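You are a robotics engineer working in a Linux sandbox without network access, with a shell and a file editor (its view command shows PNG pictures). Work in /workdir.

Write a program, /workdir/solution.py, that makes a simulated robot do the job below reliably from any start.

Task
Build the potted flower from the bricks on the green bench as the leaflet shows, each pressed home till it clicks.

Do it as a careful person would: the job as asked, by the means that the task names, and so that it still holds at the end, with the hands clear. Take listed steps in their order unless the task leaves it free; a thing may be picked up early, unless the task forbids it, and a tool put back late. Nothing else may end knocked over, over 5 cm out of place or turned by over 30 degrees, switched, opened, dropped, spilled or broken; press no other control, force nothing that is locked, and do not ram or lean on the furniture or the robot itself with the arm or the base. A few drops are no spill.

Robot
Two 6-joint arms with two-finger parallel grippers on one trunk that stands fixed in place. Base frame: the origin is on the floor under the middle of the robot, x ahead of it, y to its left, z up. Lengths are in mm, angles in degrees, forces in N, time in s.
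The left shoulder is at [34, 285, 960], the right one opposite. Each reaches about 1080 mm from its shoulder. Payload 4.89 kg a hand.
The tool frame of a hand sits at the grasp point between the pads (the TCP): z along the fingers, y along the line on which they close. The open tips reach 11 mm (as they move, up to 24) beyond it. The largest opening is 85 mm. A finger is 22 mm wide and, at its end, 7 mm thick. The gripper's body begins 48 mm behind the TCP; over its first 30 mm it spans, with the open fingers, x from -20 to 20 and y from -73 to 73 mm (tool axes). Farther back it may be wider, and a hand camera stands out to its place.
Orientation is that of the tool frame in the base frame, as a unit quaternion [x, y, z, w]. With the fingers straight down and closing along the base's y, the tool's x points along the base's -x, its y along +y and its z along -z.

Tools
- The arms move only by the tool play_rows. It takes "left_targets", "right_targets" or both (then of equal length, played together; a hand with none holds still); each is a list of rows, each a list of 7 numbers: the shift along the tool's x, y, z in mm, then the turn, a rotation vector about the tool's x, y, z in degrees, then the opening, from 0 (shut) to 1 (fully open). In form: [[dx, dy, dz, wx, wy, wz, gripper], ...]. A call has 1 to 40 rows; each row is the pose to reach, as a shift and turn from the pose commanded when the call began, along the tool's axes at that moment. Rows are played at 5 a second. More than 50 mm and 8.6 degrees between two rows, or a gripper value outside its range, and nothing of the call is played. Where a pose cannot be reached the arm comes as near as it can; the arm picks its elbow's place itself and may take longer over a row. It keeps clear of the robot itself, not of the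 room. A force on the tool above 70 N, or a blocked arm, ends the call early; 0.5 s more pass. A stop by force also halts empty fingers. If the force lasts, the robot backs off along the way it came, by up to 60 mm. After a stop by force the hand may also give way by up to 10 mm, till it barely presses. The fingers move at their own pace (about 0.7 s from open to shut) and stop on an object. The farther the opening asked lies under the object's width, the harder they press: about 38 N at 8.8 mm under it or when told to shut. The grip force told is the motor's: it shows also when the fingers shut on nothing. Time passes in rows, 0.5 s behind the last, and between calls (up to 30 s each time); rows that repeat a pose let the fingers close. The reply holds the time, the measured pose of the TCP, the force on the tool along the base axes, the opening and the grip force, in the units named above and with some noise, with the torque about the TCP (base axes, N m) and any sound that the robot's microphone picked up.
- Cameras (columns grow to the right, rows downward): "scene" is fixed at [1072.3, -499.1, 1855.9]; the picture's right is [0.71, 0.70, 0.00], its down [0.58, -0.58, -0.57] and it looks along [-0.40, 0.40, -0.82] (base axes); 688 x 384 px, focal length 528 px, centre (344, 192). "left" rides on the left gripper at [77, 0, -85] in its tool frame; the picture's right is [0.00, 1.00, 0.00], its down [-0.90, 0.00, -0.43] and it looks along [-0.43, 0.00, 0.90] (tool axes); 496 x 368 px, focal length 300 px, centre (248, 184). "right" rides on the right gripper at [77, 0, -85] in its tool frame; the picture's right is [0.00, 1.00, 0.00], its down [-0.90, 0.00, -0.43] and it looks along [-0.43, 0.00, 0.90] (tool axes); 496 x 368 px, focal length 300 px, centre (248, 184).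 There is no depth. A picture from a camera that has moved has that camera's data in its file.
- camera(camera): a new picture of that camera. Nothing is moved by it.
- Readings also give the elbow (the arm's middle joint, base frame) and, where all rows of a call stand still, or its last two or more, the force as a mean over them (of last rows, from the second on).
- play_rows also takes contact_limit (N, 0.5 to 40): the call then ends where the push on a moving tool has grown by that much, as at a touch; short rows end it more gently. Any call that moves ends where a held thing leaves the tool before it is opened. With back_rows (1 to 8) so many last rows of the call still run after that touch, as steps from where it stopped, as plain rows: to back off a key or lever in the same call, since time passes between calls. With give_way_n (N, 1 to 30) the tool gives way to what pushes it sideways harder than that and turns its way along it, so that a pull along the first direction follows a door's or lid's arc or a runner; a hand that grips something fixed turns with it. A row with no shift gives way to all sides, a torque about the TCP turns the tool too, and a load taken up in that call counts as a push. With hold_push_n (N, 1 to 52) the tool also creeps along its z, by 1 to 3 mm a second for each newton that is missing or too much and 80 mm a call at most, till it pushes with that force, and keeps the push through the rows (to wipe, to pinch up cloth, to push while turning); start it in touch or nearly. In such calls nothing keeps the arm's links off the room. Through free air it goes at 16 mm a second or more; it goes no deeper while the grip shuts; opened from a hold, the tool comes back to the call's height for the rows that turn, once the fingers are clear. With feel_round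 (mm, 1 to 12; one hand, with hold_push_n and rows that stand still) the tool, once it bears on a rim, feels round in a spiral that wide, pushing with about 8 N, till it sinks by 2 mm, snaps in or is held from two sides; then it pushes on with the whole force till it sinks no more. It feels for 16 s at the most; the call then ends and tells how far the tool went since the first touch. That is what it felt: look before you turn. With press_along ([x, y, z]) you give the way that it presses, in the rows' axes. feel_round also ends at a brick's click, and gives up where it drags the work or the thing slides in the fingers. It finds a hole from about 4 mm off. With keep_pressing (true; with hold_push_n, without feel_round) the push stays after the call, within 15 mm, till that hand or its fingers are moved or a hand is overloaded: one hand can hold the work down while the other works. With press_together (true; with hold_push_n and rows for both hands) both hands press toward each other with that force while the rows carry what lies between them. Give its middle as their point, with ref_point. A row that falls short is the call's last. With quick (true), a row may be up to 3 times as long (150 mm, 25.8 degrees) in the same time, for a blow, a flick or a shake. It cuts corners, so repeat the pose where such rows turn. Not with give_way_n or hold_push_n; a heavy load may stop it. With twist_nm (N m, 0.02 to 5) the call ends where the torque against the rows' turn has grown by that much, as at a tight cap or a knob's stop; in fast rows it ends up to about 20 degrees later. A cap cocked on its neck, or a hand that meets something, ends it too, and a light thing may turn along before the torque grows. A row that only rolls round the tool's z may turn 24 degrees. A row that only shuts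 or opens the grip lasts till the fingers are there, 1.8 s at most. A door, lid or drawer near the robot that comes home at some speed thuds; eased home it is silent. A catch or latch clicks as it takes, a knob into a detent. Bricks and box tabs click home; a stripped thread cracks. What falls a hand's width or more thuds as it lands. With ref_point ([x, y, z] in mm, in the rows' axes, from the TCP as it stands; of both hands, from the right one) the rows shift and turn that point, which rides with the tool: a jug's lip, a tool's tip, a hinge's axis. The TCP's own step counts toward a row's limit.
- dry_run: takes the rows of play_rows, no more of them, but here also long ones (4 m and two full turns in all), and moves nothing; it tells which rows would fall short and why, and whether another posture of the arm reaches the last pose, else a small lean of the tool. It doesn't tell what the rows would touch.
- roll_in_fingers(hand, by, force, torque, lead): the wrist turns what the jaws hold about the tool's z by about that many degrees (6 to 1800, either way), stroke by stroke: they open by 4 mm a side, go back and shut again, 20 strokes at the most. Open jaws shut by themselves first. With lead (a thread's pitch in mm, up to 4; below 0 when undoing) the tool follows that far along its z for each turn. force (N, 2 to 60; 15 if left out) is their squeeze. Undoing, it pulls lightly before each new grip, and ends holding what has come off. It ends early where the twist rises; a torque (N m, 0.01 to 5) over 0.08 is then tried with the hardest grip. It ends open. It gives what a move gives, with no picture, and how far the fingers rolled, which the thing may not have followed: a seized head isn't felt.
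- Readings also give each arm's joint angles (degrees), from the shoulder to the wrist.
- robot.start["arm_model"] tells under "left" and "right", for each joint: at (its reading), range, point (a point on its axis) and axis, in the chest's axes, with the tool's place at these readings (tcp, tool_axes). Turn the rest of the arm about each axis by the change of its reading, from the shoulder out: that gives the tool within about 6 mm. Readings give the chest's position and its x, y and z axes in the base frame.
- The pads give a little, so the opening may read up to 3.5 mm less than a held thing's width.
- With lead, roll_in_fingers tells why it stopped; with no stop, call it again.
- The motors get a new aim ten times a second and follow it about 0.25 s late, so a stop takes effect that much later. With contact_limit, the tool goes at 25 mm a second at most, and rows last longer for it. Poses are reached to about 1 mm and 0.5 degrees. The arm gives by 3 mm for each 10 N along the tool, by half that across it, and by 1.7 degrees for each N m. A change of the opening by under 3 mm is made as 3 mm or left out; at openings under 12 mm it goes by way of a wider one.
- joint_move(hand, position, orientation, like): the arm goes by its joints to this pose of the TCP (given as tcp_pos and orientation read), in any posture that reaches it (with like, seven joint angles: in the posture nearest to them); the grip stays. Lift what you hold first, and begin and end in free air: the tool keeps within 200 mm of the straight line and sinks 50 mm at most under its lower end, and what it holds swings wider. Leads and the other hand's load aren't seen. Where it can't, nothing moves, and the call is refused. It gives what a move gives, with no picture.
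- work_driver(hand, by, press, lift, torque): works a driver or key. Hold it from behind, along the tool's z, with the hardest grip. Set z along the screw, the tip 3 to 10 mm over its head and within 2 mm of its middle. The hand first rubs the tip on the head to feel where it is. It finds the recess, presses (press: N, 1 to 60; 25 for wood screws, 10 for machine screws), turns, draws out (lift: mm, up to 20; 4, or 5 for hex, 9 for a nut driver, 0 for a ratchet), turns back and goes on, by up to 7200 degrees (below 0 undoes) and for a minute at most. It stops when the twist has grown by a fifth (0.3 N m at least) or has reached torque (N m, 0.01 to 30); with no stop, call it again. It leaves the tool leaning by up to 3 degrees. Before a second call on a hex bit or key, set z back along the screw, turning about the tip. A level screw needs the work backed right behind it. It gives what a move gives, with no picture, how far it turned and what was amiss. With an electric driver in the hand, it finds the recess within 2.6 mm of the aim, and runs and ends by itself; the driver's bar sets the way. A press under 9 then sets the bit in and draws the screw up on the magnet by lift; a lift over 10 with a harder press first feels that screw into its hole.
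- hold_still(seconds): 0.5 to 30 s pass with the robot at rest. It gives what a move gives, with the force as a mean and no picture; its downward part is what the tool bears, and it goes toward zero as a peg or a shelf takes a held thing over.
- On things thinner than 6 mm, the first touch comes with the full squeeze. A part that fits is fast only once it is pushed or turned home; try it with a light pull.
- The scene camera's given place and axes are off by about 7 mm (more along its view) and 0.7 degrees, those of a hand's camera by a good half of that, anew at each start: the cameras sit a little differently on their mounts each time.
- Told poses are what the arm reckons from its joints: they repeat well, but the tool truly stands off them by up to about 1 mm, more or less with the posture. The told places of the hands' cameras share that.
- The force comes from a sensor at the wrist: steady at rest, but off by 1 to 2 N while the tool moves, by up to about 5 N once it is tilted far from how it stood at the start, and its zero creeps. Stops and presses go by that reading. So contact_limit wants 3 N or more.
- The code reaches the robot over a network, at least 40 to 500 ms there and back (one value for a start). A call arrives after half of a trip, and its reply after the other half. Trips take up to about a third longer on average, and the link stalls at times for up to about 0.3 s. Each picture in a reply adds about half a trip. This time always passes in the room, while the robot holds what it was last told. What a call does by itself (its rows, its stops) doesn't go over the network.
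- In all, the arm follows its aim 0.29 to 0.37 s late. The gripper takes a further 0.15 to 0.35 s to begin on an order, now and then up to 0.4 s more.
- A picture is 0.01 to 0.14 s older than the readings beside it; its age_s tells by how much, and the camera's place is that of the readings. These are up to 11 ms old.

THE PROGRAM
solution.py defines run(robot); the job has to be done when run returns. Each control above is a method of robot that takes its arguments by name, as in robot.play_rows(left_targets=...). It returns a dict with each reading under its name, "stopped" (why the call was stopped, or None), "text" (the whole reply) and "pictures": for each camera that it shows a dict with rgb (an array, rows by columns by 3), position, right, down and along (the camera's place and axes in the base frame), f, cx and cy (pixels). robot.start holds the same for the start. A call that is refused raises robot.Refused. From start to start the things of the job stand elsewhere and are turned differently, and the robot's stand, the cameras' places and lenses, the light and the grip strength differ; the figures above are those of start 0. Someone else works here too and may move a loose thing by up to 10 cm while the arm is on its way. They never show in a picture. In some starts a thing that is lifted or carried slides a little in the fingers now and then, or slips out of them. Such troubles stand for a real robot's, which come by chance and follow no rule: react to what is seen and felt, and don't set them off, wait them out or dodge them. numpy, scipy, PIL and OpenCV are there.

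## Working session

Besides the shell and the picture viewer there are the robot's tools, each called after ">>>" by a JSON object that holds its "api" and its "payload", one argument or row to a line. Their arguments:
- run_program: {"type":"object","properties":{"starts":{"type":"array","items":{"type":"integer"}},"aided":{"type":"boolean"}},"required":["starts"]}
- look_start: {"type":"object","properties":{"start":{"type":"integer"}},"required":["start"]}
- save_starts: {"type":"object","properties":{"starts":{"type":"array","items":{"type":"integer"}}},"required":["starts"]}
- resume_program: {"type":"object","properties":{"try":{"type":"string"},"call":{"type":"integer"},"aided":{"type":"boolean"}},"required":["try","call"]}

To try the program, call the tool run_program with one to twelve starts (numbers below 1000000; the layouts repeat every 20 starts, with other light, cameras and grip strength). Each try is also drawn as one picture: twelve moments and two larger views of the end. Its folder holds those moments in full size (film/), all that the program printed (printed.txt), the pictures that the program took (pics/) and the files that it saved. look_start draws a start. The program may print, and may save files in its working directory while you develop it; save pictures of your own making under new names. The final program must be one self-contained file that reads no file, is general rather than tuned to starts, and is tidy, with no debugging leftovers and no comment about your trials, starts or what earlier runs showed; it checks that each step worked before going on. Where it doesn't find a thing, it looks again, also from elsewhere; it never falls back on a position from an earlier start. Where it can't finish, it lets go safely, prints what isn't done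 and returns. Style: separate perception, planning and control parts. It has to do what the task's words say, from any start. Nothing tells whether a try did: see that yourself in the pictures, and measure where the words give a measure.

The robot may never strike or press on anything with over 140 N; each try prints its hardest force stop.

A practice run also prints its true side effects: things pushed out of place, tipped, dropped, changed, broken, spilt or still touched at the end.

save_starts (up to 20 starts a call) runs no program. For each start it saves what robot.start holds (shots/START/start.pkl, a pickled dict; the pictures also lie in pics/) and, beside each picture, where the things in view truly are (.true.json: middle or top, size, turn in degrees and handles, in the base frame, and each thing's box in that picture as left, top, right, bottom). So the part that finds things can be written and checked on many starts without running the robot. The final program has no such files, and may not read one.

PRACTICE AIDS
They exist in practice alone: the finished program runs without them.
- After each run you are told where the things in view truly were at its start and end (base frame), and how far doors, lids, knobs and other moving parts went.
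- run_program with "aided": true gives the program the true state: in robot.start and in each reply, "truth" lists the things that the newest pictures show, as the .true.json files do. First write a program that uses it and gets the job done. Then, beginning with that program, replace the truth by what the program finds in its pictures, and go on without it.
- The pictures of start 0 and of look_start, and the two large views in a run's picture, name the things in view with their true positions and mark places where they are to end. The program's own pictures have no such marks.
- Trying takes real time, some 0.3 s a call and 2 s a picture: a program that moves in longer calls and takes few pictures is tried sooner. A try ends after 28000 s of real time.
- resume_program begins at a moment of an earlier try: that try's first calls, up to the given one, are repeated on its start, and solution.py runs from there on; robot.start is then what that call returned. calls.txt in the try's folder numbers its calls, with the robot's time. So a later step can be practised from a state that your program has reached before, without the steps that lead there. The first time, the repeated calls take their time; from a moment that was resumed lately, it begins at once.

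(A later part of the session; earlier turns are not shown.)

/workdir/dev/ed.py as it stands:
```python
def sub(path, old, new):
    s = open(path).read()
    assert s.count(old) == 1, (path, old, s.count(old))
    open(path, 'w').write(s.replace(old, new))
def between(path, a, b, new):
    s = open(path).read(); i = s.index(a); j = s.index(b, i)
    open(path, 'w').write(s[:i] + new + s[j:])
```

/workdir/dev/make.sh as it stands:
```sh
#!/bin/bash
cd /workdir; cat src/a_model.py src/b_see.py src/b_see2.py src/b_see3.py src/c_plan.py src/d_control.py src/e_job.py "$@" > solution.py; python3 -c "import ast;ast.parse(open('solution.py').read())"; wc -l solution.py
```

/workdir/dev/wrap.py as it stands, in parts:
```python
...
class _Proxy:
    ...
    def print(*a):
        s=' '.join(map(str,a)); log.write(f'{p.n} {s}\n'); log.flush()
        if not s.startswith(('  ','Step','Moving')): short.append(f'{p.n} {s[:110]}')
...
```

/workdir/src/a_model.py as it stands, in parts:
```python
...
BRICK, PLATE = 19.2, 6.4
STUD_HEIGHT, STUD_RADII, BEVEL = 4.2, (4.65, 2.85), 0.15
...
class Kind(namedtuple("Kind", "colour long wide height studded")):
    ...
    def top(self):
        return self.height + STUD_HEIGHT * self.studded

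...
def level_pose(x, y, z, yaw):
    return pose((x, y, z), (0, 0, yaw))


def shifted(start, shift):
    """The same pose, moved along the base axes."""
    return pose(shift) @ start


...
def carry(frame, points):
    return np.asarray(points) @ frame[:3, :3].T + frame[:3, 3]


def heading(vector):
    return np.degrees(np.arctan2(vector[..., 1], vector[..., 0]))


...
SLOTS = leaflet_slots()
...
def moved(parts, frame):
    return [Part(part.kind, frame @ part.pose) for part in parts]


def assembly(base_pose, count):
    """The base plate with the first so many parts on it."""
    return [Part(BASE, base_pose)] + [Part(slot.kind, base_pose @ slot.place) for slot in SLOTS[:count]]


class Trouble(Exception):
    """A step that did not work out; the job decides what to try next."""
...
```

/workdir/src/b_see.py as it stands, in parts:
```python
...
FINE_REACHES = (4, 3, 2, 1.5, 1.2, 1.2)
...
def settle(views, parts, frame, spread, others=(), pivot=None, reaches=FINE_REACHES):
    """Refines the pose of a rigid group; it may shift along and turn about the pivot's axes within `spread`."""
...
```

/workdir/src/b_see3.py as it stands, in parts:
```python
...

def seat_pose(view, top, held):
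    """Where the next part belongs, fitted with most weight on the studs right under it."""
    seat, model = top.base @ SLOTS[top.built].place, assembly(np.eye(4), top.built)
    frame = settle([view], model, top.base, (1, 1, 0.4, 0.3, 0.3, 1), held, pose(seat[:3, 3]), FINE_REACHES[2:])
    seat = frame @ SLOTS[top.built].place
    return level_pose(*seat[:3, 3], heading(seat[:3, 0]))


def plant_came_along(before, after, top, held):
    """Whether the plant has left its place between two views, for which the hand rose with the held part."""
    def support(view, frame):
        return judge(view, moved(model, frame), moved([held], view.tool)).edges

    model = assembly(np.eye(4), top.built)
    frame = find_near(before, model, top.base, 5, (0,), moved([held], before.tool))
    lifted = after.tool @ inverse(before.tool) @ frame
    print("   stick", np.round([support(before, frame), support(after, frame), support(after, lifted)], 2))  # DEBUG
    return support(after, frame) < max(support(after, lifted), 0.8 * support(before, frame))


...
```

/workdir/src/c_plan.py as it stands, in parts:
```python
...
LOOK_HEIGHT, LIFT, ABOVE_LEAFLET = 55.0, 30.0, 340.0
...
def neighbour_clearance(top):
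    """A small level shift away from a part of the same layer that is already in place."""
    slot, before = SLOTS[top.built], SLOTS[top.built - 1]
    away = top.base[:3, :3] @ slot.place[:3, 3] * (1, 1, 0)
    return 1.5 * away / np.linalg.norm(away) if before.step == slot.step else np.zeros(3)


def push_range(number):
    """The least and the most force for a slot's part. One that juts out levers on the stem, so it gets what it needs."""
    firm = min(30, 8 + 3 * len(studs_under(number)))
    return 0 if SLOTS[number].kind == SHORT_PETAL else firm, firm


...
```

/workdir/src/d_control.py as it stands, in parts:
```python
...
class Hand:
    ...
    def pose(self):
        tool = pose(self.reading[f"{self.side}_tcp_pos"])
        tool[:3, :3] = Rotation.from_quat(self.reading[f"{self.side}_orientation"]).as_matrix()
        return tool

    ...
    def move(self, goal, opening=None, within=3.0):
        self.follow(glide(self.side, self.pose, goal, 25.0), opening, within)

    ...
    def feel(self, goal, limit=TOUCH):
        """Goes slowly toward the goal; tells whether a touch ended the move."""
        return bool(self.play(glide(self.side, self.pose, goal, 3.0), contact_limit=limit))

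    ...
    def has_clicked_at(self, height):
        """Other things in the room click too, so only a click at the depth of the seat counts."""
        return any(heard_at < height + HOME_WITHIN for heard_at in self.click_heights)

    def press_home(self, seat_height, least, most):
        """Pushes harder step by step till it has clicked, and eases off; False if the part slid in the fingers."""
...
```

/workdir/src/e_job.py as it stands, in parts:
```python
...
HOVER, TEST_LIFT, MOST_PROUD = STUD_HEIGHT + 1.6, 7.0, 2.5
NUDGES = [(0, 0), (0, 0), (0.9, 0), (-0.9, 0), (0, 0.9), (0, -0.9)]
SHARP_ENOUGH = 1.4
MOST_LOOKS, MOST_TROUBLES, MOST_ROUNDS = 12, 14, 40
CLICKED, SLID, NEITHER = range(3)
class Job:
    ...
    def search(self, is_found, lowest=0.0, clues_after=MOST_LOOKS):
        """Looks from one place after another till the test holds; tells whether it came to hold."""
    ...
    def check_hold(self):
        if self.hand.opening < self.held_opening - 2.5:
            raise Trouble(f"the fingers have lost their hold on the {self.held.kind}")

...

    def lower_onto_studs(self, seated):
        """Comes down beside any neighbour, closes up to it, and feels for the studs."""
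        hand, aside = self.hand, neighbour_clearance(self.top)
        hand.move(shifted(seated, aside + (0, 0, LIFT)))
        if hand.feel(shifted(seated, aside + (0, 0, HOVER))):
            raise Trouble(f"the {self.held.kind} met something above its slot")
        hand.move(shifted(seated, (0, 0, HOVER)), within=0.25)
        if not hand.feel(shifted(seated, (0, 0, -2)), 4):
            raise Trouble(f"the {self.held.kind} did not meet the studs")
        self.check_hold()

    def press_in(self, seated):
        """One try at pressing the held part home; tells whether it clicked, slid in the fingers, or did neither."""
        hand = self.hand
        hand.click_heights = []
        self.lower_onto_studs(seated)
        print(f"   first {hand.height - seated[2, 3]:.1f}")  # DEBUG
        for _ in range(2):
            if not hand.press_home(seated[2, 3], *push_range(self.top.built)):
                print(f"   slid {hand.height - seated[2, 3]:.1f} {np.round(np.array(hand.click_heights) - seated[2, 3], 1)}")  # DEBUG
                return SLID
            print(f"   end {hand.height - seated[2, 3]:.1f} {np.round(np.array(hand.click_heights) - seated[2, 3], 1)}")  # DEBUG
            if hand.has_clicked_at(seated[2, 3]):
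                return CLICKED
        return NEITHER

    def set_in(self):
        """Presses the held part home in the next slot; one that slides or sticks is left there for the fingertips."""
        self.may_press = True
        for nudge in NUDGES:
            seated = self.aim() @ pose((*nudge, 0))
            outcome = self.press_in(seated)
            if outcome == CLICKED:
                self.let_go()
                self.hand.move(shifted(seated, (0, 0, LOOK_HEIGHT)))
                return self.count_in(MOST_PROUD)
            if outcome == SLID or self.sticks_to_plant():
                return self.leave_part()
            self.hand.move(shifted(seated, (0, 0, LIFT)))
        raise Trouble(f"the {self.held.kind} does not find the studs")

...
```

```bash
cd /workdir; cat src/c_plan.py
```

```text
# ======================================================================================================
# Planning
# ======================================================================================================

ROW_SHIFT, ROW_TURN = 40.0, 7.5
ROLL_LIMIT, ROLL_SPARE = 173.0, 6.0
AMPLE_GAP, TRAVEL_MARGIN, ARM_MARGIN = 30.0, 8.0, 4.0
HAND_OVER_BENCH, LINKS_OVER_BENCH = 3.0, 45.0
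TIP_CLEARANCE, OPENING_SPARE = 0.8, 12.0
LOOK_HEIGHT, LIFT, ABOVE_LEAFLET = 55.0, 30.0, 340.0
BUILDER, EASY_REACH = "right", (420.0, 880.0)
TILT_RANGE, EASY_TRANSFER = (-52.0, 80.0), 6.0
ROUTE_RISES = (0, 15, 30, 50, 75, 105, 140, 180, 230, 290, 350)
PARKING = {"right": tool_pose((280, -560, 1250), -30), "left": tool_pose((317, 727, 1320), 70)}

Arm = namedtuple("Arm", "reached azimuth centres radii")


def arm_azimuth(side, wrists):
    """The heading of the arm's plane with the wrist at these places."""
    way = wrists - ARM_FOOT[side]
    spread = np.maximum(np.hypot(way[:, 0], way[:, 1]), WRIST_ASIDE + 1)
    return heading(way) - ARM_INWARD[side] * np.degrees(np.arcsin(WRIST_ASIDE / spread))


def arm_links(side, tools, roll_spare=ROLL_SPARE):
    """For a stack of tool poses: whether the arm reaches them, its heading, and balls that cover its links."""
    foot, approach = ARM_FOOT[side], tools[:, :3, 2]
    wrist = tools[:, :3, 3] - WRIST_TO_TCP * approach - foot
    azimuth = np.radians(arm_azimuth(side, wrist + foot))
    out = np.stack([np.cos(azimuth), np.sin(azimuth), 0 * azimuth], 1)
    across = np.stack([-np.sin(azimuth), np.cos(azimuth), 0 * azimuth], 1)
    ahead = np.cross(approach, across)
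    ahead /= np.maximum(np.linalg.norm(ahead, axis=1, keepdims=True), 1e-6)
    aside = ARM_INWARD[side] * across
    knuckle = wrist - WRIST_AHEAD * ahead
    forearm_end = knuckle - WRIST_ASIDE * aside
    span = np.linalg.norm(forearm_end, axis=1)
    rise = np.arctan2(forearm_end[:, 2], np.sum(forearm_end * out, 1))
    rise += np.arccos(np.clip((UPPER_ARM ** 2 + span ** 2 - FOREARM ** 2) / (2 * UPPER_ARM * span), -1, 1))
    elbow = UPPER_ARM * (out * np.cos(rise)[:, None] + np.outer(np.sin(rise), (0, 0, 1)))
    roll = np.degrees(np.arctan2(np.sum(tools[:, :3, 1] * ahead, 1), np.sum(tools[:, :3, 1] * across, 1)))
    reached = ((span < UPPER_ARM + FOREARM - 3) & (span > 150) & (np.abs(roll) < ROLL_LIMIT - roll_spare)
               & (np.abs(np.sum(approach * across, 1)) < 0.93))
    links = ((0.6 * elbow + 138 * aside, elbow + 138 * aside, 56, 4), (elbow, elbow + 160 * aside, 60, 4),
             (elbow, forearm_end, 46, 12), (forearm_end - 35 * aside, knuckle, 48, 6),
             (knuckle - 30 * ahead, wrist, 48, 5), (wrist - 25 * approach, wrist + 125 * approach, 42, 6))
    centres = [a[:, None] + (b - a)[:, None] * np.linspace(0, 1, count)[:, None] for a, b, _, count in links]
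    radii = np.concatenate([np.full(count, float(radius)) for _, _, radius, count in links])
    return Arm(reached, np.degrees(azimuth), np.concatenate(centres, 1) + foot, radii)


def part_balls(held):
    """Balls in the tool frame that cover a held part."""
    half = held.kind.size[:2] / 2 - 3
    grid = [(x, y, z) for x in np.linspace(-1, 1, 2 * held.kind.long + 1) * half[0]
            for y in np.linspace(-1, 1, 3) * half[1] for z in (3.0, held.kind.top - 3)]
    return np.c_[carry(held.pose, grid), np.full(len(grid), 3.0)]


def place_balls(tools, balls):
    return balls[:, :3] @ tools[:, :3, :3].transpose(0, 2, 1) + tools[:, None, :3, 3]


def glide(side, start, goal, shift=ROW_SHIFT, turn=ROW_TURN):
    """Poses on the straight way from start to goal, one for each row, turning the way the wrist allows."""
    ends = np.stack([start, goal])
    azimuths = arm_azimuth(side, ends[:, :3, 3] - WRIST_TO_TCP * ends[:, :3, 2])
    angles = np.array([yaw_and_tilt(start), yaw_and_tilt(goal)])
    angles[:, 0] = azimuths + wrap(angles[:, 0] - azimuths)
    way, swing = goal[:3, 3] - start[:3, 3], angles[1] - angles[0]
    count = max(1, int(np.ceil(max(np.linalg.norm(way) / shift, np.linalg.norm(swing) / turn))))
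    while True:
        shares = np.concatenate([[0], (np.arange(count) + 0.5) / count if count > 1 else [], [1]])
        places = start[:3, 3] + np.outer(shares, way)
        sway = arm_azimuth(side, places)
        sway -= sway[0] + shares * (sway[-1] - sway[0])
        yaws, tilts = angles[0, 0] + shares * swing[0] + sway, angles[0, 1] + shares * swing[1]
        if np.hypot(np.diff(yaws), np.diff(tilts)).max() <= turn + 0.3:
            return [*tool_pose(places, yaws, tilts)[1:-1], goal]
        count += 1


def overhead(side, tool, height):
    """Poses at that height over the tool: straight above, drawn toward the arm's foot, turned or swung outward."""
    if tool[2, 3] > height - 1:
        return [tool]
    above, (yaw, tilt) = np.append(tool[:2, 3], height), yaw_and_tilt(tool)
    inward = (ARM_FOOT[side] - above) * (1, 1, 0)
    outward = ARM_INWARD[side] * np.cross((0, 0, 1), inward)
    return [tool_pose(above + pull * inward + swing * outward, yaw + turn, tilt) for pull, swing, turn
            in ((0, 0, 0), (0.1, 0, 0), (0.25, 0, 0), (0.05, 0, -25), (0.05, 0, 25), (0.05, 0.08, 0))]


def outward_at(side, tool):
    """The level direction from the arm's foot to the tool."""
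    way = (tool[:3, 3] - ARM_FOOT[side]) * (1, 1, 0)
    return way / np.linalg.norm(way)


def swung_out(side, start, goal):
    """The pose half way between two, moved away from the arm's foot so that the way bends round it."""
    way = [start, *glide(side, start, goal)]
    middle = way[len(way) // 2]
    return shifted(middle, outward_at(side, middle) * distance(start, goal) / 6)


class Room:
    """What an arm has to keep clear of: its stand, the bench, the leaflet, and all parts or the given ones."""

    def __init__(self, top, side=BUILDER, parts=None):
        self.side, self.bench = side, top.height
        self.boxes = stand_boxes(side) + top.fixtures + [part.box for part in (top.parts() if parts is None else parts)]

    def gaps(self, tools, opening, held=None, roll_spare=ROLL_SPARE):
        """Per tool pose: the gap left by the fingers and what they hold, and that of the rest of the arm."""
        tools = np.asarray(tools)
        arm = arm_links(self.side, tools, roll_spare)
        fingers, body = hand_balls(round(opening))
        if held is not None:
            fingers = np.vstack([fingers, part_balls(held)])
        centres = np.concatenate([arm.centres, place_balls(tools, body)], 1)
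        radii = np.concatenate([arm.radii, body[:, 3]])
        floor = self.bench + np.repeat([LINKS_OVER_BENCH, HAND_OVER_BENCH], [len(arm.radii), len(body)])
        is_possible = arm.reached & (centres[..., 2] - radii > floor).all(1)
        finger_gap = box_gaps(place_balls(tools, fingers), fingers[:, 3], self.boxes, AMPLE_GAP)
        return finger_gap, np.where(is_possible, box_gaps(centres, radii, self.boxes, AMPLE_GAP), -np.inf)

    def gap(self, tools, opening, held=None, roll_spare=ROLL_SPARE):
        return np.minimum(*self.gaps(tools, opening, held, roll_spare))

    def gap_from_above(self, tools, opening, held=None, roll_spare=ROLL_SPARE):
        """Per tool pose: the least gap on the last stretch of the way down to it."""
        stack = np.concatenate([shifted(np.asarray(tools), (0, 0, height)) for height in (0, 20, LOOK_HEIGHT)])
        fingers, arm = self.gaps(stack, opening, held, roll_spare)
        return np.minimum(fingers, arm - ARM_MARGIN).reshape(3, -1).min(0)

    def route(self, start, goal, opening, held=None):
        """The lowest clear way from start to goal as a list of row poses, or None."""
        ends, known = self.gap([start, goal], opening, held, 0), {}

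        def is_clear(*stops):
            for first, second in pairwise(stops):
                leg = first.tobytes() + second.tobytes()
                if leg not in known:
                    known[leg] = self.gap(glide(self.side, first, second, 15.0), opening, held, 0).min()
                if first is not second and known[leg] < min(margin, max(ends.min(), -AMPLE_GAP) - 0.5):
                    return False
            return True

        low, high = sorted([start[2, 3], goal[2, 3]])
        lowest = self.bench + ABOVE_LEAFLET if high > self.bench + 1.4 * ABOVE_LEAFLET else low
        for margin, rise in product((TRAVEL_MARGIN, 1.0) if ends[1] >= 0 else (), ROUTE_RISES):
            ups = islice((up for up in overhead(self.side, start, lowest + rise) if is_clear(start, up)), 2)
            downs = islice((down for down in overhead(self.side, goal, lowest + rise) if is_clear(down, goal)), 2)
            for up, down in product(ups, downs):
                for stops in ((up, down), (up, swung_out(self.side, up, down), down)):
                    if is_clear(*stops):
                        legs = [leg for leg in pairwise((start, *stops, goal)) if leg[0] is not leg[1]]
                        return [tool for leg in legs for tool in glide(self.side, *leg)]
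        return None


def facing_yaw(side, spots):
    """The tool's yaw that has the camera on the near side and the wrist in the middle of its range."""
    return heading(np.asarray(spots) - ARM_FOOT[side])


def effort(start, tools):
    """A rough measure of how long the way to each pose takes."""
    return np.linalg.norm(tools[:, :3, 3] - start[:3, 3], axis=1) / 2500 + (1 - tools[:, :3, 0] @ start[:3, 0]) / 8


def vantages(top, start, visited, lowest):
    """Poses of the builder's hand over the bench, best first by how much of interest its camera would newly see."""
    places = top.cells[::5, ::5][(grown(top.bare, 5) | cells_near(np.array([550, -50]), 250))[::5, ::5]]
    places = np.vstack([places + (0, 0, max(height, lowest)) for height in (190, 280)])
    tools = np.vstack([tool_pose(places, facing_yaw(BUILDER, places) + yaw) for yaw in (-90, -30, 30, 90, 160)])
    tools = tools[arm_links(BUILDER, tools).reached]
    for earlier in visited:
        far = np.linalg.norm(tools[:, :3, 3] - earlier[:3, 3], axis=1) > 120
        tools = tools[far | (tools[:, :3, 0] @ earlier[:3, 0] < 0.7)]
    interest = top.interest.ravel()
    chosen = np.argsort(-interest)[:1500]
    points = np.float32(top.cells.reshape(-1, 3)[chosen])
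    gains = np.concatenate([well_seen(np.float32(batch @ CAMERA_MOUNT), points) @ interest[chosen]
                            for batch in np.array_split(tools, 10)])
    return tools[np.argsort(-gains / (1 + effort(start, tools)))[:200]]


def close_ups(spot, start, eyes):
    """Poses of the builder's hand that show a spot from near by, best first: from another side than the eyes."""
    sight = carry(CAMERA_MOUNT, np.outer((190, 260, 340), (0, -0.17, 1)))
    yaws, tilts, depths = (grid.ravel() for grid in np.meshgrid(np.arange(0, 360, 20), (-25, 0, 20, 45), range(3)))
    tools = tool_pose((0, 0, 0), yaws, tilts)
    tools[:, :3, 3] = spot - np.einsum("nij,nj->ni", tools[:, :3, :3], sight[depths])
    lines = (tools @ CAMERA_MOUNT)[:, :3, 3] - spot
    lines /= np.linalg.norm(lines, axis=1, keepdims=True)
    sameness = np.max([lines @ (eye - spot) / np.linalg.norm(eye - spot) for eye in eyes] + [0 * tilts + 0.55], 0)
    return tools[np.argsort(effort(start, tools) + 0.15 * depths + np.abs(tilts) / 300 + 2 * sameness)]


def calibration_poses(top):
    """Close views of the base plate that differ in turn, height, offset and tilt."""
    middle = top.base[:3, 3]
    for yaw, ahead, aside, height, tilt in ((-100, 40, 25, 100, 0), (-45, 0, 0, 65, 0), (-20, 75, -55, 160, 0),
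                                            (0, 15, 0, 90, 20), (45, 20, 0, 70, 0), (90, 50, -20, 95, 0),
                                            (145, 10, 0, 75, 0)):
        frame = level_pose(*middle, facing_yaw(BUILDER, middle) + yaw)
        yield tool_pose(carry(frame, (ahead, aside, height)), heading(frame[:3, 0]), tilt)


Style = namedtuple("Style", "tilt skew slide lift", defaults=(0, 0, 0, 0))
Grasp = namedtuple("Grasp", "side part style tool width breadth opening")


def grips(part, bench, style=Style()):
    """Tool poses that have the part between the fingers by two opposite walls, with its width and its breadth there.

    The tool may tilt about the closing line, stand askew to the walls, slide along them and hold them higher up.
    """
    corners, floor = corners_of(part.box), bench + TIP_CLEARANCE + FINGER_WIDTH / 2 * abs(np.sin(np.radians(style.tilt)))
    low, high = corners[:, 2].min(), corners[:, 2].max()
    tip_height = max(floor, (low + high) / 2 - 5.2, high - 28) + style.lift
    for line, width, length in zip(part.pose[:3, :2].T, part.kind.size[:2], part.kind.size[1::-1]):
        if abs(line[2]) < 0.5 and width < FULL_OPENING - 12 and abs(style.slide) < length / 2 - 10:
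            for side in (line, -line):
                tool = tool_pose((0, 0, 0), heading(side) - 90 + style.skew, style.tilt)
                tip = part.middle + 3 * tool[:3, 2] + style.slide * np.cross(side, (0, 0, 1))
                tool[:3, 3] = (*tip[:2], tip_height) - tip_reach(width) * tool[:3, 2]
                yield tool, width, np.ptp(corners @ tool[:3, 1])


def grasps(room, part, styles):
    """The grasps in these styles that the arm can make, each with the gap that it leaves."""
    spare = OPENING_SPARE if room.side == BUILDER else 2 * OPENING_SPARE
    found = [Grasp(room.side, part, style, tool, width, breadth, min(FULL_OPENING, 2 * np.ceil((breadth + spare) / 2)))
             for style in styles for tool, width, breadth in grips(part, room.bench, style)]
    options = []
    for opening in {grasp.opening for grasp in found}:
        group = [grasp for grasp in found if grasp.opening == opening and grasp.breadth < opening - 6]
        if group:
            options += zip(group, room.gap_from_above([grasp.tool for grasp in group], opening))
    return [(grasp, gap) for grasp, gap in options if gap > 0.5]


def regrasp(top, grasp):
    """The same grasp on the part as the newest picture shows it, or None if it is no longer about there."""
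    for part in top.fresh:
        if part.kind == grasp.part.kind and part.pose[:3, 2] @ grasp.part.pose[:3, 2] > 0.95:
            for tool, width, breadth in grips(part, top.height, grasp.style):
                if (width == grasp.width and distance(tool, grasp.tool) < 12 and turn_between(tool, grasp.tool) < 12
                        and Room(top, grasp.side, top.parts(part)).gap_from_above([tool], grasp.opening, None, 0)[0] > -0.5):
                    return grasp._replace(part=part, tool=tool, breadth=breadth)
    return None


def as_held(grasp):
    """The part in the tool frame."""
    return Part(grasp.part.kind, inverse(grasp.tool) @ grasp.part.pose)


def discredit(grasp, failed):
    """A cost for being like one of the grasps that have failed."""
    return 4 * sum(distance(grasp.tool, tool) < 15 and turn_between(grasp.tool, tool) < 8 for tool in failed)


def seatings(top, number, held, width):
    """The turns of a held part in its slot at which the fingers and the arm stay clear, with tool pose and gap."""
    slot, room = SLOTS[number], Room(top, BUILDER, top.parts(built=number))
    turns = [level_pose(0, 0, 0, angle) for angle in range(0, 360, slot.kind.symmetry)]
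    tools = top.base @ slot.place @ np.array(turns) @ inverse(held.pose)
    fingers, _ = room.gaps(tools, width + 1)
    _, arm = room.gaps(np.vstack([tools, shifted(tools, (0, 0, LOOK_HEIGHT))]), width + OPENING_SPARE)
    return [(turn, tool, gap) for turn, tool, finger_gap, gap in zip(turns, tools, fingers, arm.reshape(2, -1).min(0))
            if finger_gap > -0.5 and gap > ARM_MARGIN]


def is_held_square(held):
    """Whether the part sits so in the fingers that a push along them goes straight through its middle."""
    return -held.pose[2, 2] > np.cos(np.radians(4)) and abs(held.middle[0]) < 6


def neighbour_clearance(top):
    """A small level shift away from a part of the same layer that is already in place."""
    slot, before = SLOTS[top.built], SLOTS[top.built - 1]
    away = top.base[:3, :3] @ slot.place[:3, 3] * (1, 1, 0)
    return 1.5 * away / np.linalg.norm(away) if before.step == slot.step else np.zeros(3)


def push_range(number):
    """The least and the most force for a slot's part. One that juts out levers on the stem, so it gets what it needs."""
    firm = min(30, 8 + 3 * len(studs_under(number)))
    return 0 if SLOTS[number].kind == SHORT_PETAL else firm, firm


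def lies_in_slot(top, part):
    """Whether a loose part sits over the studs of the next slot, so that it only has to be pressed."""
    slot = SLOTS[top.built]
    offset = inverse(top.base @ slot.place) @ part.pose
    return (part.kind == slot.kind and np.hypot(*offset[:2, 3]) < 2 and abs(offset[2, 3] - 2) < 4.5
            and offset[2, 2] > 0.99 and abs(wrap(heading(offset[:3, 0]), slot.kind.symmetry)) < 4)


def is_on_plant(top, part):
    """Whether a part lies on the plant or hangs close over it."""
    balls = part_balls(part)
    lowered = balls[:, :3] - np.outer((10, 20, 30), (0, 0, 1))[:, None]
    return box_gaps(lowered, balls[:, 3], [other.box for other in top.plant], AMPLE_GAP).min() < 0


def pressing_poses(top, number, start):
    """Poses of the shut fingertips on a slot's part: over the middle of what bears it, then over its ends.

    Above the stem a push on an end would lever the bloom off, so there the middle is pressed twice.
    """
    slot, studs = SLOTS[number], studs_under(number)
    frame = top.base @ slot.place @ pose((*studs.mean(0), slot.kind.top + tip_reach(0)))
    tools = tool_pose(frame[:3, 3], heading(frame[:3, 0]) + np.arange(0, 360, 90))
    gaps = Room(top).gaps(tools, 0)[1]
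    tool = min(zip(tools, gaps), key=lambda way: awkwardness(*way) + turn_between(start, way[0]) / 100)[0]
    is_pot = all(other.kind != STEM for other in SLOTS[:number + 1])
    return [shifted(tool, frame[:3, 0] * x) for x in ((0, -PITCH, PITCH) if is_pot else (0, 0))]


def awkwardness(tool, gap):
    """Small where the wrist is near the middle of its range and the arm has room."""
    return abs(wrap(yaw_and_tilt(tool)[0] - facing_yaw(BUILDER, tool[:3, 3]))) / 60 + max(0, 25 - gap) / 5


def direct_grasps(top, part, number, others):
    """The grasps from straight above that let the builder set the part in a slot, as (cost, grasp)."""
    if part.stands_on(top.height):
        for grasp, gap in grasps(Room(top, BUILDER, others), part, [Style()]):
            ways = seatings(top, number, as_held(grasp), grasp.width)
            if ways:
                yield (min(awkwardness(*way[1:]) for way in ways) + awkwardness(grasp.tool, AMPLE_GAP)
                       + max(0, 6 - gap) + (grasp.width > 40), grasp)


def is_handy(top, part, without):
    """Whether the builder can take the part from straight above, even when the plant has grown up to its slot."""
    numbers = [number for number in range(top.built, len(SLOTS)) if SLOTS[number].kind == part.kind]
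    return all(any(direct_grasps(top, part, number, top.parts(without, number))) for number in numbers[-1:])


def orient_base(top):
    """Of the two ways that the leaves can point on the square base plate, picks the one with more room to work."""
    def cost(base):
        top.base, total = base, 0.0
        for number, slot in enumerate(SLOTS):
            total += min((awkwardness(tool, gap) for grip, width, _ in grips(Part(slot.kind, np.eye(4)), 0.0)
                          for _, tool, gap in seatings(top, number, Part(slot.kind, inverse(grip)), width)),
                         default=100)
        return total

    top.base = min(turned(top.base, (0, 90)), key=cost)


def free_spots(top, radius, near, without=None):
    """Places on the bench, well in from its edge; the best first: near by and with free bench for that radius."""
    bench = top.bare
    for part in top.loose + top.plant[:1]:
        bench |= cells_near(part.middle, part.kind.size[0] / 2 + 2 * CELL)
    bench = closed(np.pad(bench, 5), 5)[5:-5, 5:-5] & ~top.cluttered
    inland = cv2.distanceTransform(np.uint8(np.pad(bench, 1)), cv2.DIST_L2, 5)[1:-1, 1:-1] * CELL
    spots = top.cells[inland > radius + CELL]
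    clearance = box_gaps(spots[:, None] + (0, 0, 5), 0.0, Room(top, BUILDER, top.parts(without)).boxes, radius)
    cost = np.linalg.norm(spots - near, axis=1) + 12 * (radius - clearance)
    return spots[[index for index in np.argsort(cost) if clearance[index] > radius / 2]]


def fingertip_height(tool, opening):
    """The height of the fingers' lowest corner."""
    return tool[2, 3] + tip_reach(opening) * tool[2, 2] - FINGER_WIDTH / 2 * abs(tool[2, 0])


def landing(held, width, spot, yaw, tilt):
    """The tool pose that sets a held part down on the spot, as low as part and fingers allow."""
    tool = tool_pose((0, 0, 0), yaw, tilt)
    part = moved([held], tool)[0]
    return shifted(tool, spot - (*part.middle[:2], min(part.lowest, fingertip_height(tool, width))))


def landings(top, side, held, width, start, tilt, without=None):
    """Tool poses that set a held part down on free bench in the builder's easy reach, those near the start first."""
    room, roll = Room(top, side, top.parts(without)), wrap(yaw_and_tilt(start)[0] - facing_yaw(side, start[:3, 3]))
    spots = free_spots(top, np.hypot(*held.kind.size[:2]) / 2 + 18, start[:3, 3], without)
    reach = np.linalg.norm((spots - ARM_FOOT[BUILDER])[:, :2], axis=1)
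    spots = spots[(np.linalg.norm(spots - top.base[:3, 3], axis=1) > 150)
                  & (reach > EASY_REACH[0]) & (reach < EASY_REACH[1])]
    rolls = sorted((roll, *range(-150, 151, 30)), key=lambda other: abs(other - roll))
    for spot in spots[:240:2]:
        tools = np.array([landing(held, width, spot, facing_yaw(side, spot) + yaw, tilt) for yaw in rolls])
        yield from tools[room.gap_from_above(tools, width + OPENING_SPARE, held) > 6][:5:2]


def righting_tilts(held):
    """Tilts of the tool at which a held part would come down with its studs up or, from upside down, on the way."""
    level = np.degrees(np.arctan2(held.pose[0, 2], -held.pose[2, 2]))
    short = (0, 90) if held.kind.height == BRICK else (0, 30, 58, 68)
    for rest in short:
        tilts = [tilt for tilt in wrap(level + np.array([-rest, rest])) if TILT_RANGE[0] < tilt < TILT_RANGE[1]]
        yield from ((tilt, rest) for tilt in dict.fromkeys(tilts))


Transfer = namedtuple("Transfer", "cost grasp landing")


def transfer_options(top, part, others, failed):
    """Grasps of either arm, as (cost, grasp, the tilt at which to set the part down again); the cheapest first."""
    stands, options = part.stands_on(top.height), []
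    styles = [Style(*style) for style in product((0, 15, 25, 35, 45, 55, 70, -15, -30, -45, -51),
                                                 (0, -12, 12, -24, 24) if stands else (0, -20, 20),
                                                 (0, -16, 16, -32, 32), (0,) if stands else (0, 2, 5))]
    lean = np.degrees(np.arccos(np.clip(part.pose[2, 2], -1, 1)))
    for side in ARM_FOOT:
        options += sorted(((grasp_cost(grasp, gap) + abs(tilt) / 30 + rest / 20 + discredit(grasp, failed), grasp, tilt)
                           for grasp, gap in grasps(Room(top, side, others), part, styles)
                           for tilt, rest in righting_tilts(as_held(grasp))
                           if rest == 0 or rest < lean - 45 or part.lowest > top.height + 2), key=itemgetter(0))[:8]
    return sorted(options, key=itemgetter(0))


def grasp_cost(grasp, gap):
    tilt, skew, slide, lift = np.abs(grasp.style)
    return (tilt / 30 + skew / 6 + slide / 8 + lift / 2 + max(0, 10 - gap) / 2 + 5 * abs(as_held(grasp).pose[1, 2])
            + 4 * (grasp.side != BUILDER))


def lands_well(top, part, without):
    """Whether a part that is set down so can be taken from there, or else has yet to be turned upright anyway."""
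    return not part.upright or is_handy(top, put_down(part, top.height), without)


def plan_transfer(top, part, starts, failed):
    """A grasp and a landing pose that bring a part within the builder's reach or nearer to upright, or None."""
    for cost, grasp, tilt in transfer_options(top, part, top.parts(part), failed):
        room, held = Room(top, grasp.side, top.parts(part)), as_held(grasp)
        if room.route(starts[grasp.side], shifted(grasp.tool, (0, 0, LOOK_HEIGHT)), FULL_OPENING):
            tools = islice(landings(top, grasp.side, held, grasp.width, grasp.tool, tilt, part), 36)
            for tool in islice((tool for tool in tools if lands_well(top, moved([held], tool)[0], part)), 4):
                if room.route(shifted(grasp.tool, (0, 0, LIFT)), shifted(tool, (0, 0, LIFT)), grasp.width, held):
                    return Transfer(cost, grasp, tool)
    return None


def make_way(top, part, cost, failed):
    """The loose parts that bar a grasp on this one at much less than that cost; their places are to stay free."""
    for least, grasp, _ in transfer_options(top, part, top.plant, failed)[:1]:
        if least < cost - 3:
            for spot in carry(grasp.tool, [(0, 0, 0), (0, 0, -100), CAMERA_MOUNT[:3, 3]]):
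                top.cluttered |= cells_near(spot, 60)
            return [other for other in top.loose if other is not part
                    and Room(top, grasp.side, [other]).gap_from_above([grasp.tool], grasp.opening)[0] < 6]
    return []


def best_transfer(top, parts, starts, failed):
    """The easiest transfer of one of these parts or, if none is easy, of a part that is in their way; or None."""
    def cheapest(choice):
        return min(filter(None, (plan_transfer(top, part, starts, failed) for part in choice)),
                   key=itemgetter(0), default=Transfer(np.inf, None, None))

    plan = cheapest(parts)
    if plan.cost > EASY_TRANSFER:
        blockers = [other for part in parts for other in make_way(top, part, plan.cost, failed)]
        plan = min(plan, cheapest(blockers), key=itemgetter(0))
    return plan if plan.grasp else None
```

```bash
cd /workdir; cat dev/t_seat.py; echo ------; cat /tmp/t13.py 2>/dev/null; echo ------; cat dev/audit.py; cat dev/wrap.py; cat dev/ed.py; ls runs | tail -20
```

```text
import os; os.environ['OMP_NUM_THREADS']=os.environ['OPENBLAS_NUM_THREADS']='1'
import sys; sys.path.insert(0,'/workdir/dev')
from common import *
from log import load
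import glob
def cases():
    f='/tmp/seatcases.pkl'
    if os.path.exists(f): return pickle.load(open(f,'rb'))
    out=[]
    for p in sorted(glob.glob('/tmp/aims_*.pkl')):
        run=p[10:-4]; L=load(run); A=pickle.load(open(p,'rb')); C=L['calls']
        for n,a in enumerate(A):
            i=a['i']; j=next(k for k in range(i+1,len(C)) if C[k][0]=='camera')
            seg=C[i+1:j]; ease=[c for c in seg if c[1].get('hold_push_n')==1]; touch=[c for c in seg if c[1].get('contact_limit')==4]
            if not ease: continue
            def P(r):
                t=pose(r['right_tcp_pos']); t[:3,:3]=Rotation.from_quat(r['right_orientation']).as_matrix(); return t
            k=i
            while C[k][0]=='camera': k-=1
            out.append(dict(a,run=run,pic=C[i][2]['pictures']['right'],final=P(ease[-1][2]),touch=P(touch[0][2]),before=P(C[k][2]),click=any('click' in str(c[2].get('heard')) for c in seg)))
    pickle.dump(out,open(f,'wb')); return out
def prep(a):
    v=View(a['pic'],a['fix'],a['opening']); held=Part(Kind(*a['held'][0]),a['held'][1]); top=Worktop(); top.base=a['base']; top.built=a['built']; top.height=a['base'][2,3]
    return v,held,top
if __name__=='__main__':
    C=cases(); print(len(C))
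    for a in C:
        v,held,top=prep(a); fin=(v.tool@inverse(a['before'])@a['final']@held.pose)[:3,3]; tch=(v.tool@inverse(a['before'])@a['touch']@held.pose)[:3,3]
        R=a['final'][:3,:3].T
        print(a['run'][4:],a['i'],a['built'],'OK ' if a['click'] else '-- ','final',np.round(R@(fin-a['seat'][:3,3]),1).tolist(),'touch',np.round(R@(tch-a['seat'][:3,3]),1).tolist())
------
import sys; sys.path.insert(0,'/workdir/dev')
from t_seat import *
def est(view,top,held,depth,spread,reaches=FINE_REACHES[1:]):
    slot=SLOTS[top.built]; seat=top.base@slot.place; model=assembly(np.eye(4),top.built)
    near=[p for p in model if p.pose[2,3]+p.kind.height>slot.place[2,3]-depth]; rest=moved([p for p in model if p not in near],top.base)
    fr=settle([view],near,top.base,spread,held+rest,pose(seat[:3,3]),reaches); return fr@slot.place
E={'A':None,'top':(1,(1.5,1.5,.4,.3,.3,1)),'topz':(1,(1.5,1.5,1.5,.3,.3,1)),'topz0':(1,(1.5,1.5,.1,.3,.3,1)),'toptilt':(1,(1.5,1.5,.4,1,1,1)),'two':(21,(1.5,1.5,.4,.3,.3,1)),'three':(42,(1.5,1.5,.4,.5,.5,1)),'alltilt':(999,(1.5,1.5,.4,1.5,1.5,1))}
C=cases(); res={k:[] for k in E}
for a in C:
    v,held,top=prep(a); H=moved([held],v.tool); T=v.tool@inverse(a['before']); R=a['final'][:3,:3].T
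    fin=(T@a['final']@held.pose)[:3,3]; tch=(T@a['touch']@held.pose)[:3,3]
    for k,e in E.items():
        s=a['seat'] if e is None else est(v,top,H,*e)
        res[k].append(np.r_[R@(fin-s[:3,3]),R@(tch-s[:3,3])])
pickle.dump(res,open('/tmp/res.pkl','wb'))
------
import sys; sys.path.insert(0,'/workdir/dev')
from log import load,line
import glob,collections,numpy as np,re
for run in sorted(r for a in sys.argv[1:] for r in glob.glob(f'/workdir/runs/{a}*')):
    name=run.split('/')[-1]; L=load(name); row=[]; s=''; sounds=[]
    for i,c in enumerate(L['calls']):
        h=str(c[2].get('heard'))
        if 'pop' in h or 'thud' in h: sounds.append((i,h))
        if c[1].get('hold_push_n')==1 and L['calls'][i-1][1].get('hold_push_n'):
            r=L['calls'][i-1][2]; f=np.array(r['right_contact_force'])-np.array(c[2]['right_contact_force']); o=np.array(r['right_tcp_pos'][:2])-(60,-420); o/=np.linalg.norm(o)
            row.append(round(f[:2]@o))
        if c[0]=='camera' and c[2].get('truth'):
            T=c[2]['truth']; b=[t for t in T if 'base' in t['name']]
            if b:
                on=[t for t in T if np.hypot(t['centre'][0]-b[0]['centre'][0],t['centre'][1]-b[0]['centre'][1])<45]
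                s=''.join(str(min(9,t['tilt'])) for t in sorted(on,key=lambda t:t['centre'][2]))
    log=open(run+'/log.txt').read()
    print(name,'lat',' '.join(map(str,row)),'tilt',s,sounds,'noclick',len(re.findall(r'end \S+ \[\]',log)),'tips',log.count('fingertips'),'slid',log.count('   slid'),'moves',log.count('Moving'),'!!!' in log and 'LEANT' or '','CRASH' in log and 'CRASH' or '')

# ---- development logger (not part of the final program)
import pickle as _pickle, time as _time, traceback as _tb, resource as _res, builtins as _b
_run=run
class _Proxy:
    def __init__(s,r):
        s._r=r; s.start=r.start; s.Refused=r.Refused; s.n=0; s.pics=0; s.f=open('calls.pkl','wb'); _pickle.dump(r.start,s.f)
    def __getattr__(s,n):
        f=getattr(s._r,n)
        def g(**kw):
            s.n+=1; s.pics+=n=='camera'
            try: r=f(**kw)
            except Exception as e:
                _pickle.dump((n,kw,{'refused':str(e)}),s.f); raise
            _pickle.dump((n,kw,r),s.f); s.f.flush()
            if 'leant' in r.get('text',''): print('!!!',[l for l in r['text'].split('\n') if 'leant' in l])
            return r
        return g
def run(robot):
    global print
    p=_Proxy(robot); log=open('log.txt','w'); t=_time.time(); short=[]
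    def print(*a):
        s=' '.join(map(str,a)); log.write(f'{p.n} {s}\n'); log.flush()
        if not s.startswith(('  ','Step','Moving')): short.append(f'{p.n} {s[:110]}')
    try: globals().get('experiment',_run)(p)
    except Exception: print('CRASH',_tb.format_exc()[-100:]); log.write(_tb.format_exc())
    finally:
        p.f.close(); log.close()
        _b.print('\n'.join(short[-4:]))
        _b.print(f'{len(short)} notes, {p.n} calls, {p.pics} pics, cpu {_time.process_time():.0f}s, real {_time.time()-t:.0f}s, rss {_res.getrusage(0).ru_maxrss//1024}MB')
def sub(path, old, new):
    s = open(path).read()
    assert s.count(old) == 1, (path, old, s.count(old))
    open(path, 'w').write(s.replace(old, new))
def between(path, a, b, new):
    s = open(path).read(); i = s.index(a); j = s.index(b, i)
    open(path, 'w').write(s[:i] + new + s[j:])
013_start13
013_start19
013_start31
013_start7
014_start13
014_start19
014_start31
014_start7
015_start13
015_start3
015_start4
015_start6
015_start7
015_start8
016_start10
016_start12
016_start13
016_start14
016_start4
016_start9
```

```bash
cd /workdir; cp -r src src_bak_0400; cat > /tmp/e1.py <<'EOF'
import sys; sys.path.insert(0,'/workdir/dev')
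from ed import *
between('src/b_see3.py','def seat_pose(','def plant_came_along','''def seat_pose(view, top, held):
    """Where the next part belongs. The plant may lean a little, so only its top layers are gone by."""
    place, model = SLOTS[top.built].place, assembly(np.eye(4), top.built)
    upper = [part for part in model if part.pose[2, 3] + part.kind.height > place[2, 3] - BRICK - 2]
    lower = moved([part for part in model if part not in upper], top.base)
    seat = settle([view], upper, top.base, (1.5, 1.5, 0.4, 0.3, 0.3, 1), held + lower,
                  pose(carry(top.base, place[:3, 3])), FINE_REACHES[1:]) @ place
    return level_pose(*seat[:3, 3], heading(seat[:3, 0]))


''')
between('src/e_job.py','    def lower_onto_studs(','    def set_in(','''    def lower_onto_studs(self, seated):
        """Comes down beside any neighbour, closes up to it, and feels for the studs till it rests squarely on them."""
        hand, aside = self.hand, neighbour_clearance(self.top)
        hand.move(shifted(seated, aside + (0, 0, LIFT)))
        if hand.feel(shifted(seated, aside + (0, 0, HOVER))):
            raise Trouble(f"the {self.held.kind} met something above its slot")
        for _ in range(MOST_HOPS):
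            hand.move(shifted(seated, (0, 0, HOVER)), within=0.25)
            if not hand.feel(shifted(seated, (0, 0, -2)), 4):
                raise Trouble(f"the {self.held.kind} did not meet the studs")
            miss = (hand.pose - seated)[:3, 3]
            print(f"   touch {miss.round(1)}")  # DEBUG
            if np.hypot(*miss[:2]) < WELL_AIMED or miss[2] < ON_BEVELS:
                break
        self.check_hold()

    def press_in(self, seated):
        """One try at pressing the held part home; tells whether it clicked, slid in the fingers, or did neither."""
        hand = self.hand
        hand.click_heights = []
        self.lower_onto_studs(seated)
        print(f"   first {hand.height - seated[2, 3]:.1f}")  # DEBUG
        for _ in range(2):
            if not hand.press_home(seated[2, 3], *push_range(self.top.built)):
                print(f"   slid {hand.height - seated[2, 3]:.1f} {np.round(np.array(hand.click_heights) - seated[2, 3], 1)}")  # DEBUG
                return SLID
            print(f"   end {hand.height - seated[2, 3]:.1f} {np.round(np.array(hand.click_heights) - seated[2, 3], 1)}")  # DEBUG
            if hand.has_clicked_at(seated[2, 3]):
                return CLICKED
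            if hand.height > seated[2, 3] + ON_BEVELS:
                break
        return NEITHER

''')
sub('src/e_job.py','''NUDGES = [(0, 0), (0, 0), (0.9, 0), (-0.9, 0), (0, 0.9), (0, -0.9)]
''','''WELL_AIMED, ON_BEVELS, MOST_HOPS = 0.5, STUD_HEIGHT - 1.1, 4
NUDGES = [(0, 0), (0, 0), (0.9, 0), (-0.9, 0), (0, 0.9), (0, -0.9), (1.8, 0), (-1.8, 0)]
''')
EOF
python3 /tmp/e1.py; grep -h "end \|first" runs/016*/log.txt | awk '{$1="";print}' | paste - - | grep "\[\]" | head -60
```

```text
 first 4.9	 end 4.7 []
 end 4.7 []	 first 3.3
 end 3.9 []	 end 3.9 []
 first 3.4	 end -1.4 []
 end -1.9 []	 first 3.9
 end 3.5 []	 end 3.3 []
 first 4.3	 end 3.6 []
 end 3.4 []	 first 4.1
 end 3.7 []	 end 3.7 []
 first 3.7	 end 3.7 []
 end 3.7 []	 first 4.1
 end 4.1 []	 end 4.1 []
 first 4.2	 end 4.2 []
 end 4.2 []	 first 3.7
 end 3.6 []	 end 3.6 []
 first 3.9	 end 3.9 []
 end 3.9 []	 first 4.0
 end 3.8 []	 end 3.8 []
 first 3.9	 end 3.6 []
 end 3.6 []	 first 4.0
 end 3.9 []	 end 3.9 []
 first 4.3	 end 4.1 []
 end 4.1 []	 first 2.9
 end -1.1 []	 end -1.6 [-2.1]
 end -2.8 []	 end -2.4 []
 first 4.7	 end 2.9 []
 end 1.7 []	 first 4.8
 end 0.8 []	 end 0.7 []
 first 4.5	 end 1.8 []
 end 4.1 []	 end 4.1 []
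```

```bash
cd /workdir; python3 - <<'EOF'
import glob,re
for f in sorted(glob.glob('runs/01[3-6]*/log.txt')):
    L=[l.split(None,1)[1].strip() for l in open(f) if re.search(r' (first|end|slid) ',l) and len(l.split())>2]
    s=' | '.join(L).split('first')
    for x in s:
        if x.count('end')+x.count('slid')>1: print(f[5:16],x)
EOF
```

```text
014_start31  3.9 | end 1.7 [] | end 0.8 [] | 
014_start31  4.8 | end 2.6 [] | end 1.6 [] | 
014_start31  4.4 | end 4.1 [4.4] | end 4.1 [4.4] | 
015_start3/  4.4 | end 4.5 [] | end 4.4 [] | 
015_start3/  4.8 | end 4.2 [] | end 0.4 [0.4] | 
015_start6/  3.9 | end 4.0 [] | end -0.4 [-0.4] | 
015_start6/  4.6 | end 4.6 [] | end 3.9 [] | 
015_start6/  5.4 | end 4.9 [] | end 1.0 [0.8]
015_start7/  4.2 | end 4.1 [] | end 4.1 [] | 
015_start7/  4.0 | end 3.9 [] | end -0.3 [-0.3] | 
015_start7/  4.7 | end 4.2 [] | end -0.0 [-0.1] | 
015_start7/  3.8 | end 3.1 [] | end 3.1 [] | Trouble: the white 2x2 tile has slid in the fingers. | 
015_start8/  5.0 | end 3.2 [] | end 2.7 [] | 
015_start8/  5.4 | end 4.7 [] | end 4.7 [] | 
015_start8/  4.7 | end 4.4 [] | end 4.2 [] | 
015_start8/  3.8 | end 1.0 [] | end 0.6 [] | 
015_start8/  4.5 | end -2.5 [] | end -3.6 [] | 
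015_start8/  3.0 | end 2.8 [] | end 2.4 [] | Trouble: the black 2x4 plate has slid in the fingers. | 
015_start8/  4.8 | end -2.7 [] | end -4.0 [] | 
015_start8/  2.0 | end 1.2 [] | end 1.4 [] | Trouble: the black 2x4 plate has slid in the fingers. | 
015_start8/  4.2 | end 4.2 [] | end 4.3 [] | 
016_start10  4.9 | end 4.7 [] | end 4.7 [] | 
016_start10  4.0 | end 3.9 [] | end 3.9 [] | 
016_start12  3.4 | end -1.4 [] | end -1.9 [] | 
016_start12  3.9 | end 3.5 [] | end 3.3 [] | 
016_start12  4.3 | end 3.6 [] | end 3.4 [] | 
016_start12  4.1 | end 3.7 [] | end 3.7 [] | 
016_start12  3.7 | end 3.7 [] | end 3.7 [] | 
016_start12  4.1 | end 4.1 [] | end 4.1 [] | 
016_start12  4.2 | end 4.2 [] | end 4.2 [] | 
016_start12  3.7 | end 3.6 [] | end 3.6 [] | 
016_start12  3.9 | end 3.9 [] | end 3.9 [] | 
016_start12  4.0 | end 3.8 [] | end 3.8 [] | 
016_start12  3.9 | end 3.6 [] | end 3.6 [] | 
016_start12  4.0 | end 3.9 [] | end 3.9 [] | 
016_start12  4.3 | end 4.1 [] | end 4.1 [] | 
016_start14  3.7 | end -1.1 [] | end -1.6 [-2.1] | 
016_start4/  3.6 | end -2.8 [] | end -2.4 [] | 
016_start9/  4.7 | end 2.9 [] | end 1.7 [] | 
016_start9/  4.8 | end 0.8 [] | end 0.7 [] | 
016_start9/  4.5 | end 1.8 [] | end -2.3 [-2.5] | 
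016_start9/  4.2 | end 4.1 [] | end 4.1 [] | 
```

```bash
cd /workdir; python3 - <<'EOF'
import sys; sys.path.insert(0,'/workdir/dev')
from ed import *
sub('src/e_job.py','''            if hand.height > seated[2, 3] + ON_BEVELS:
                break
        return NEITHER''','''        return NEITHER''')
EOF
dev/make.sh dev/wrap.py
```

```text
2335 solution.py
```

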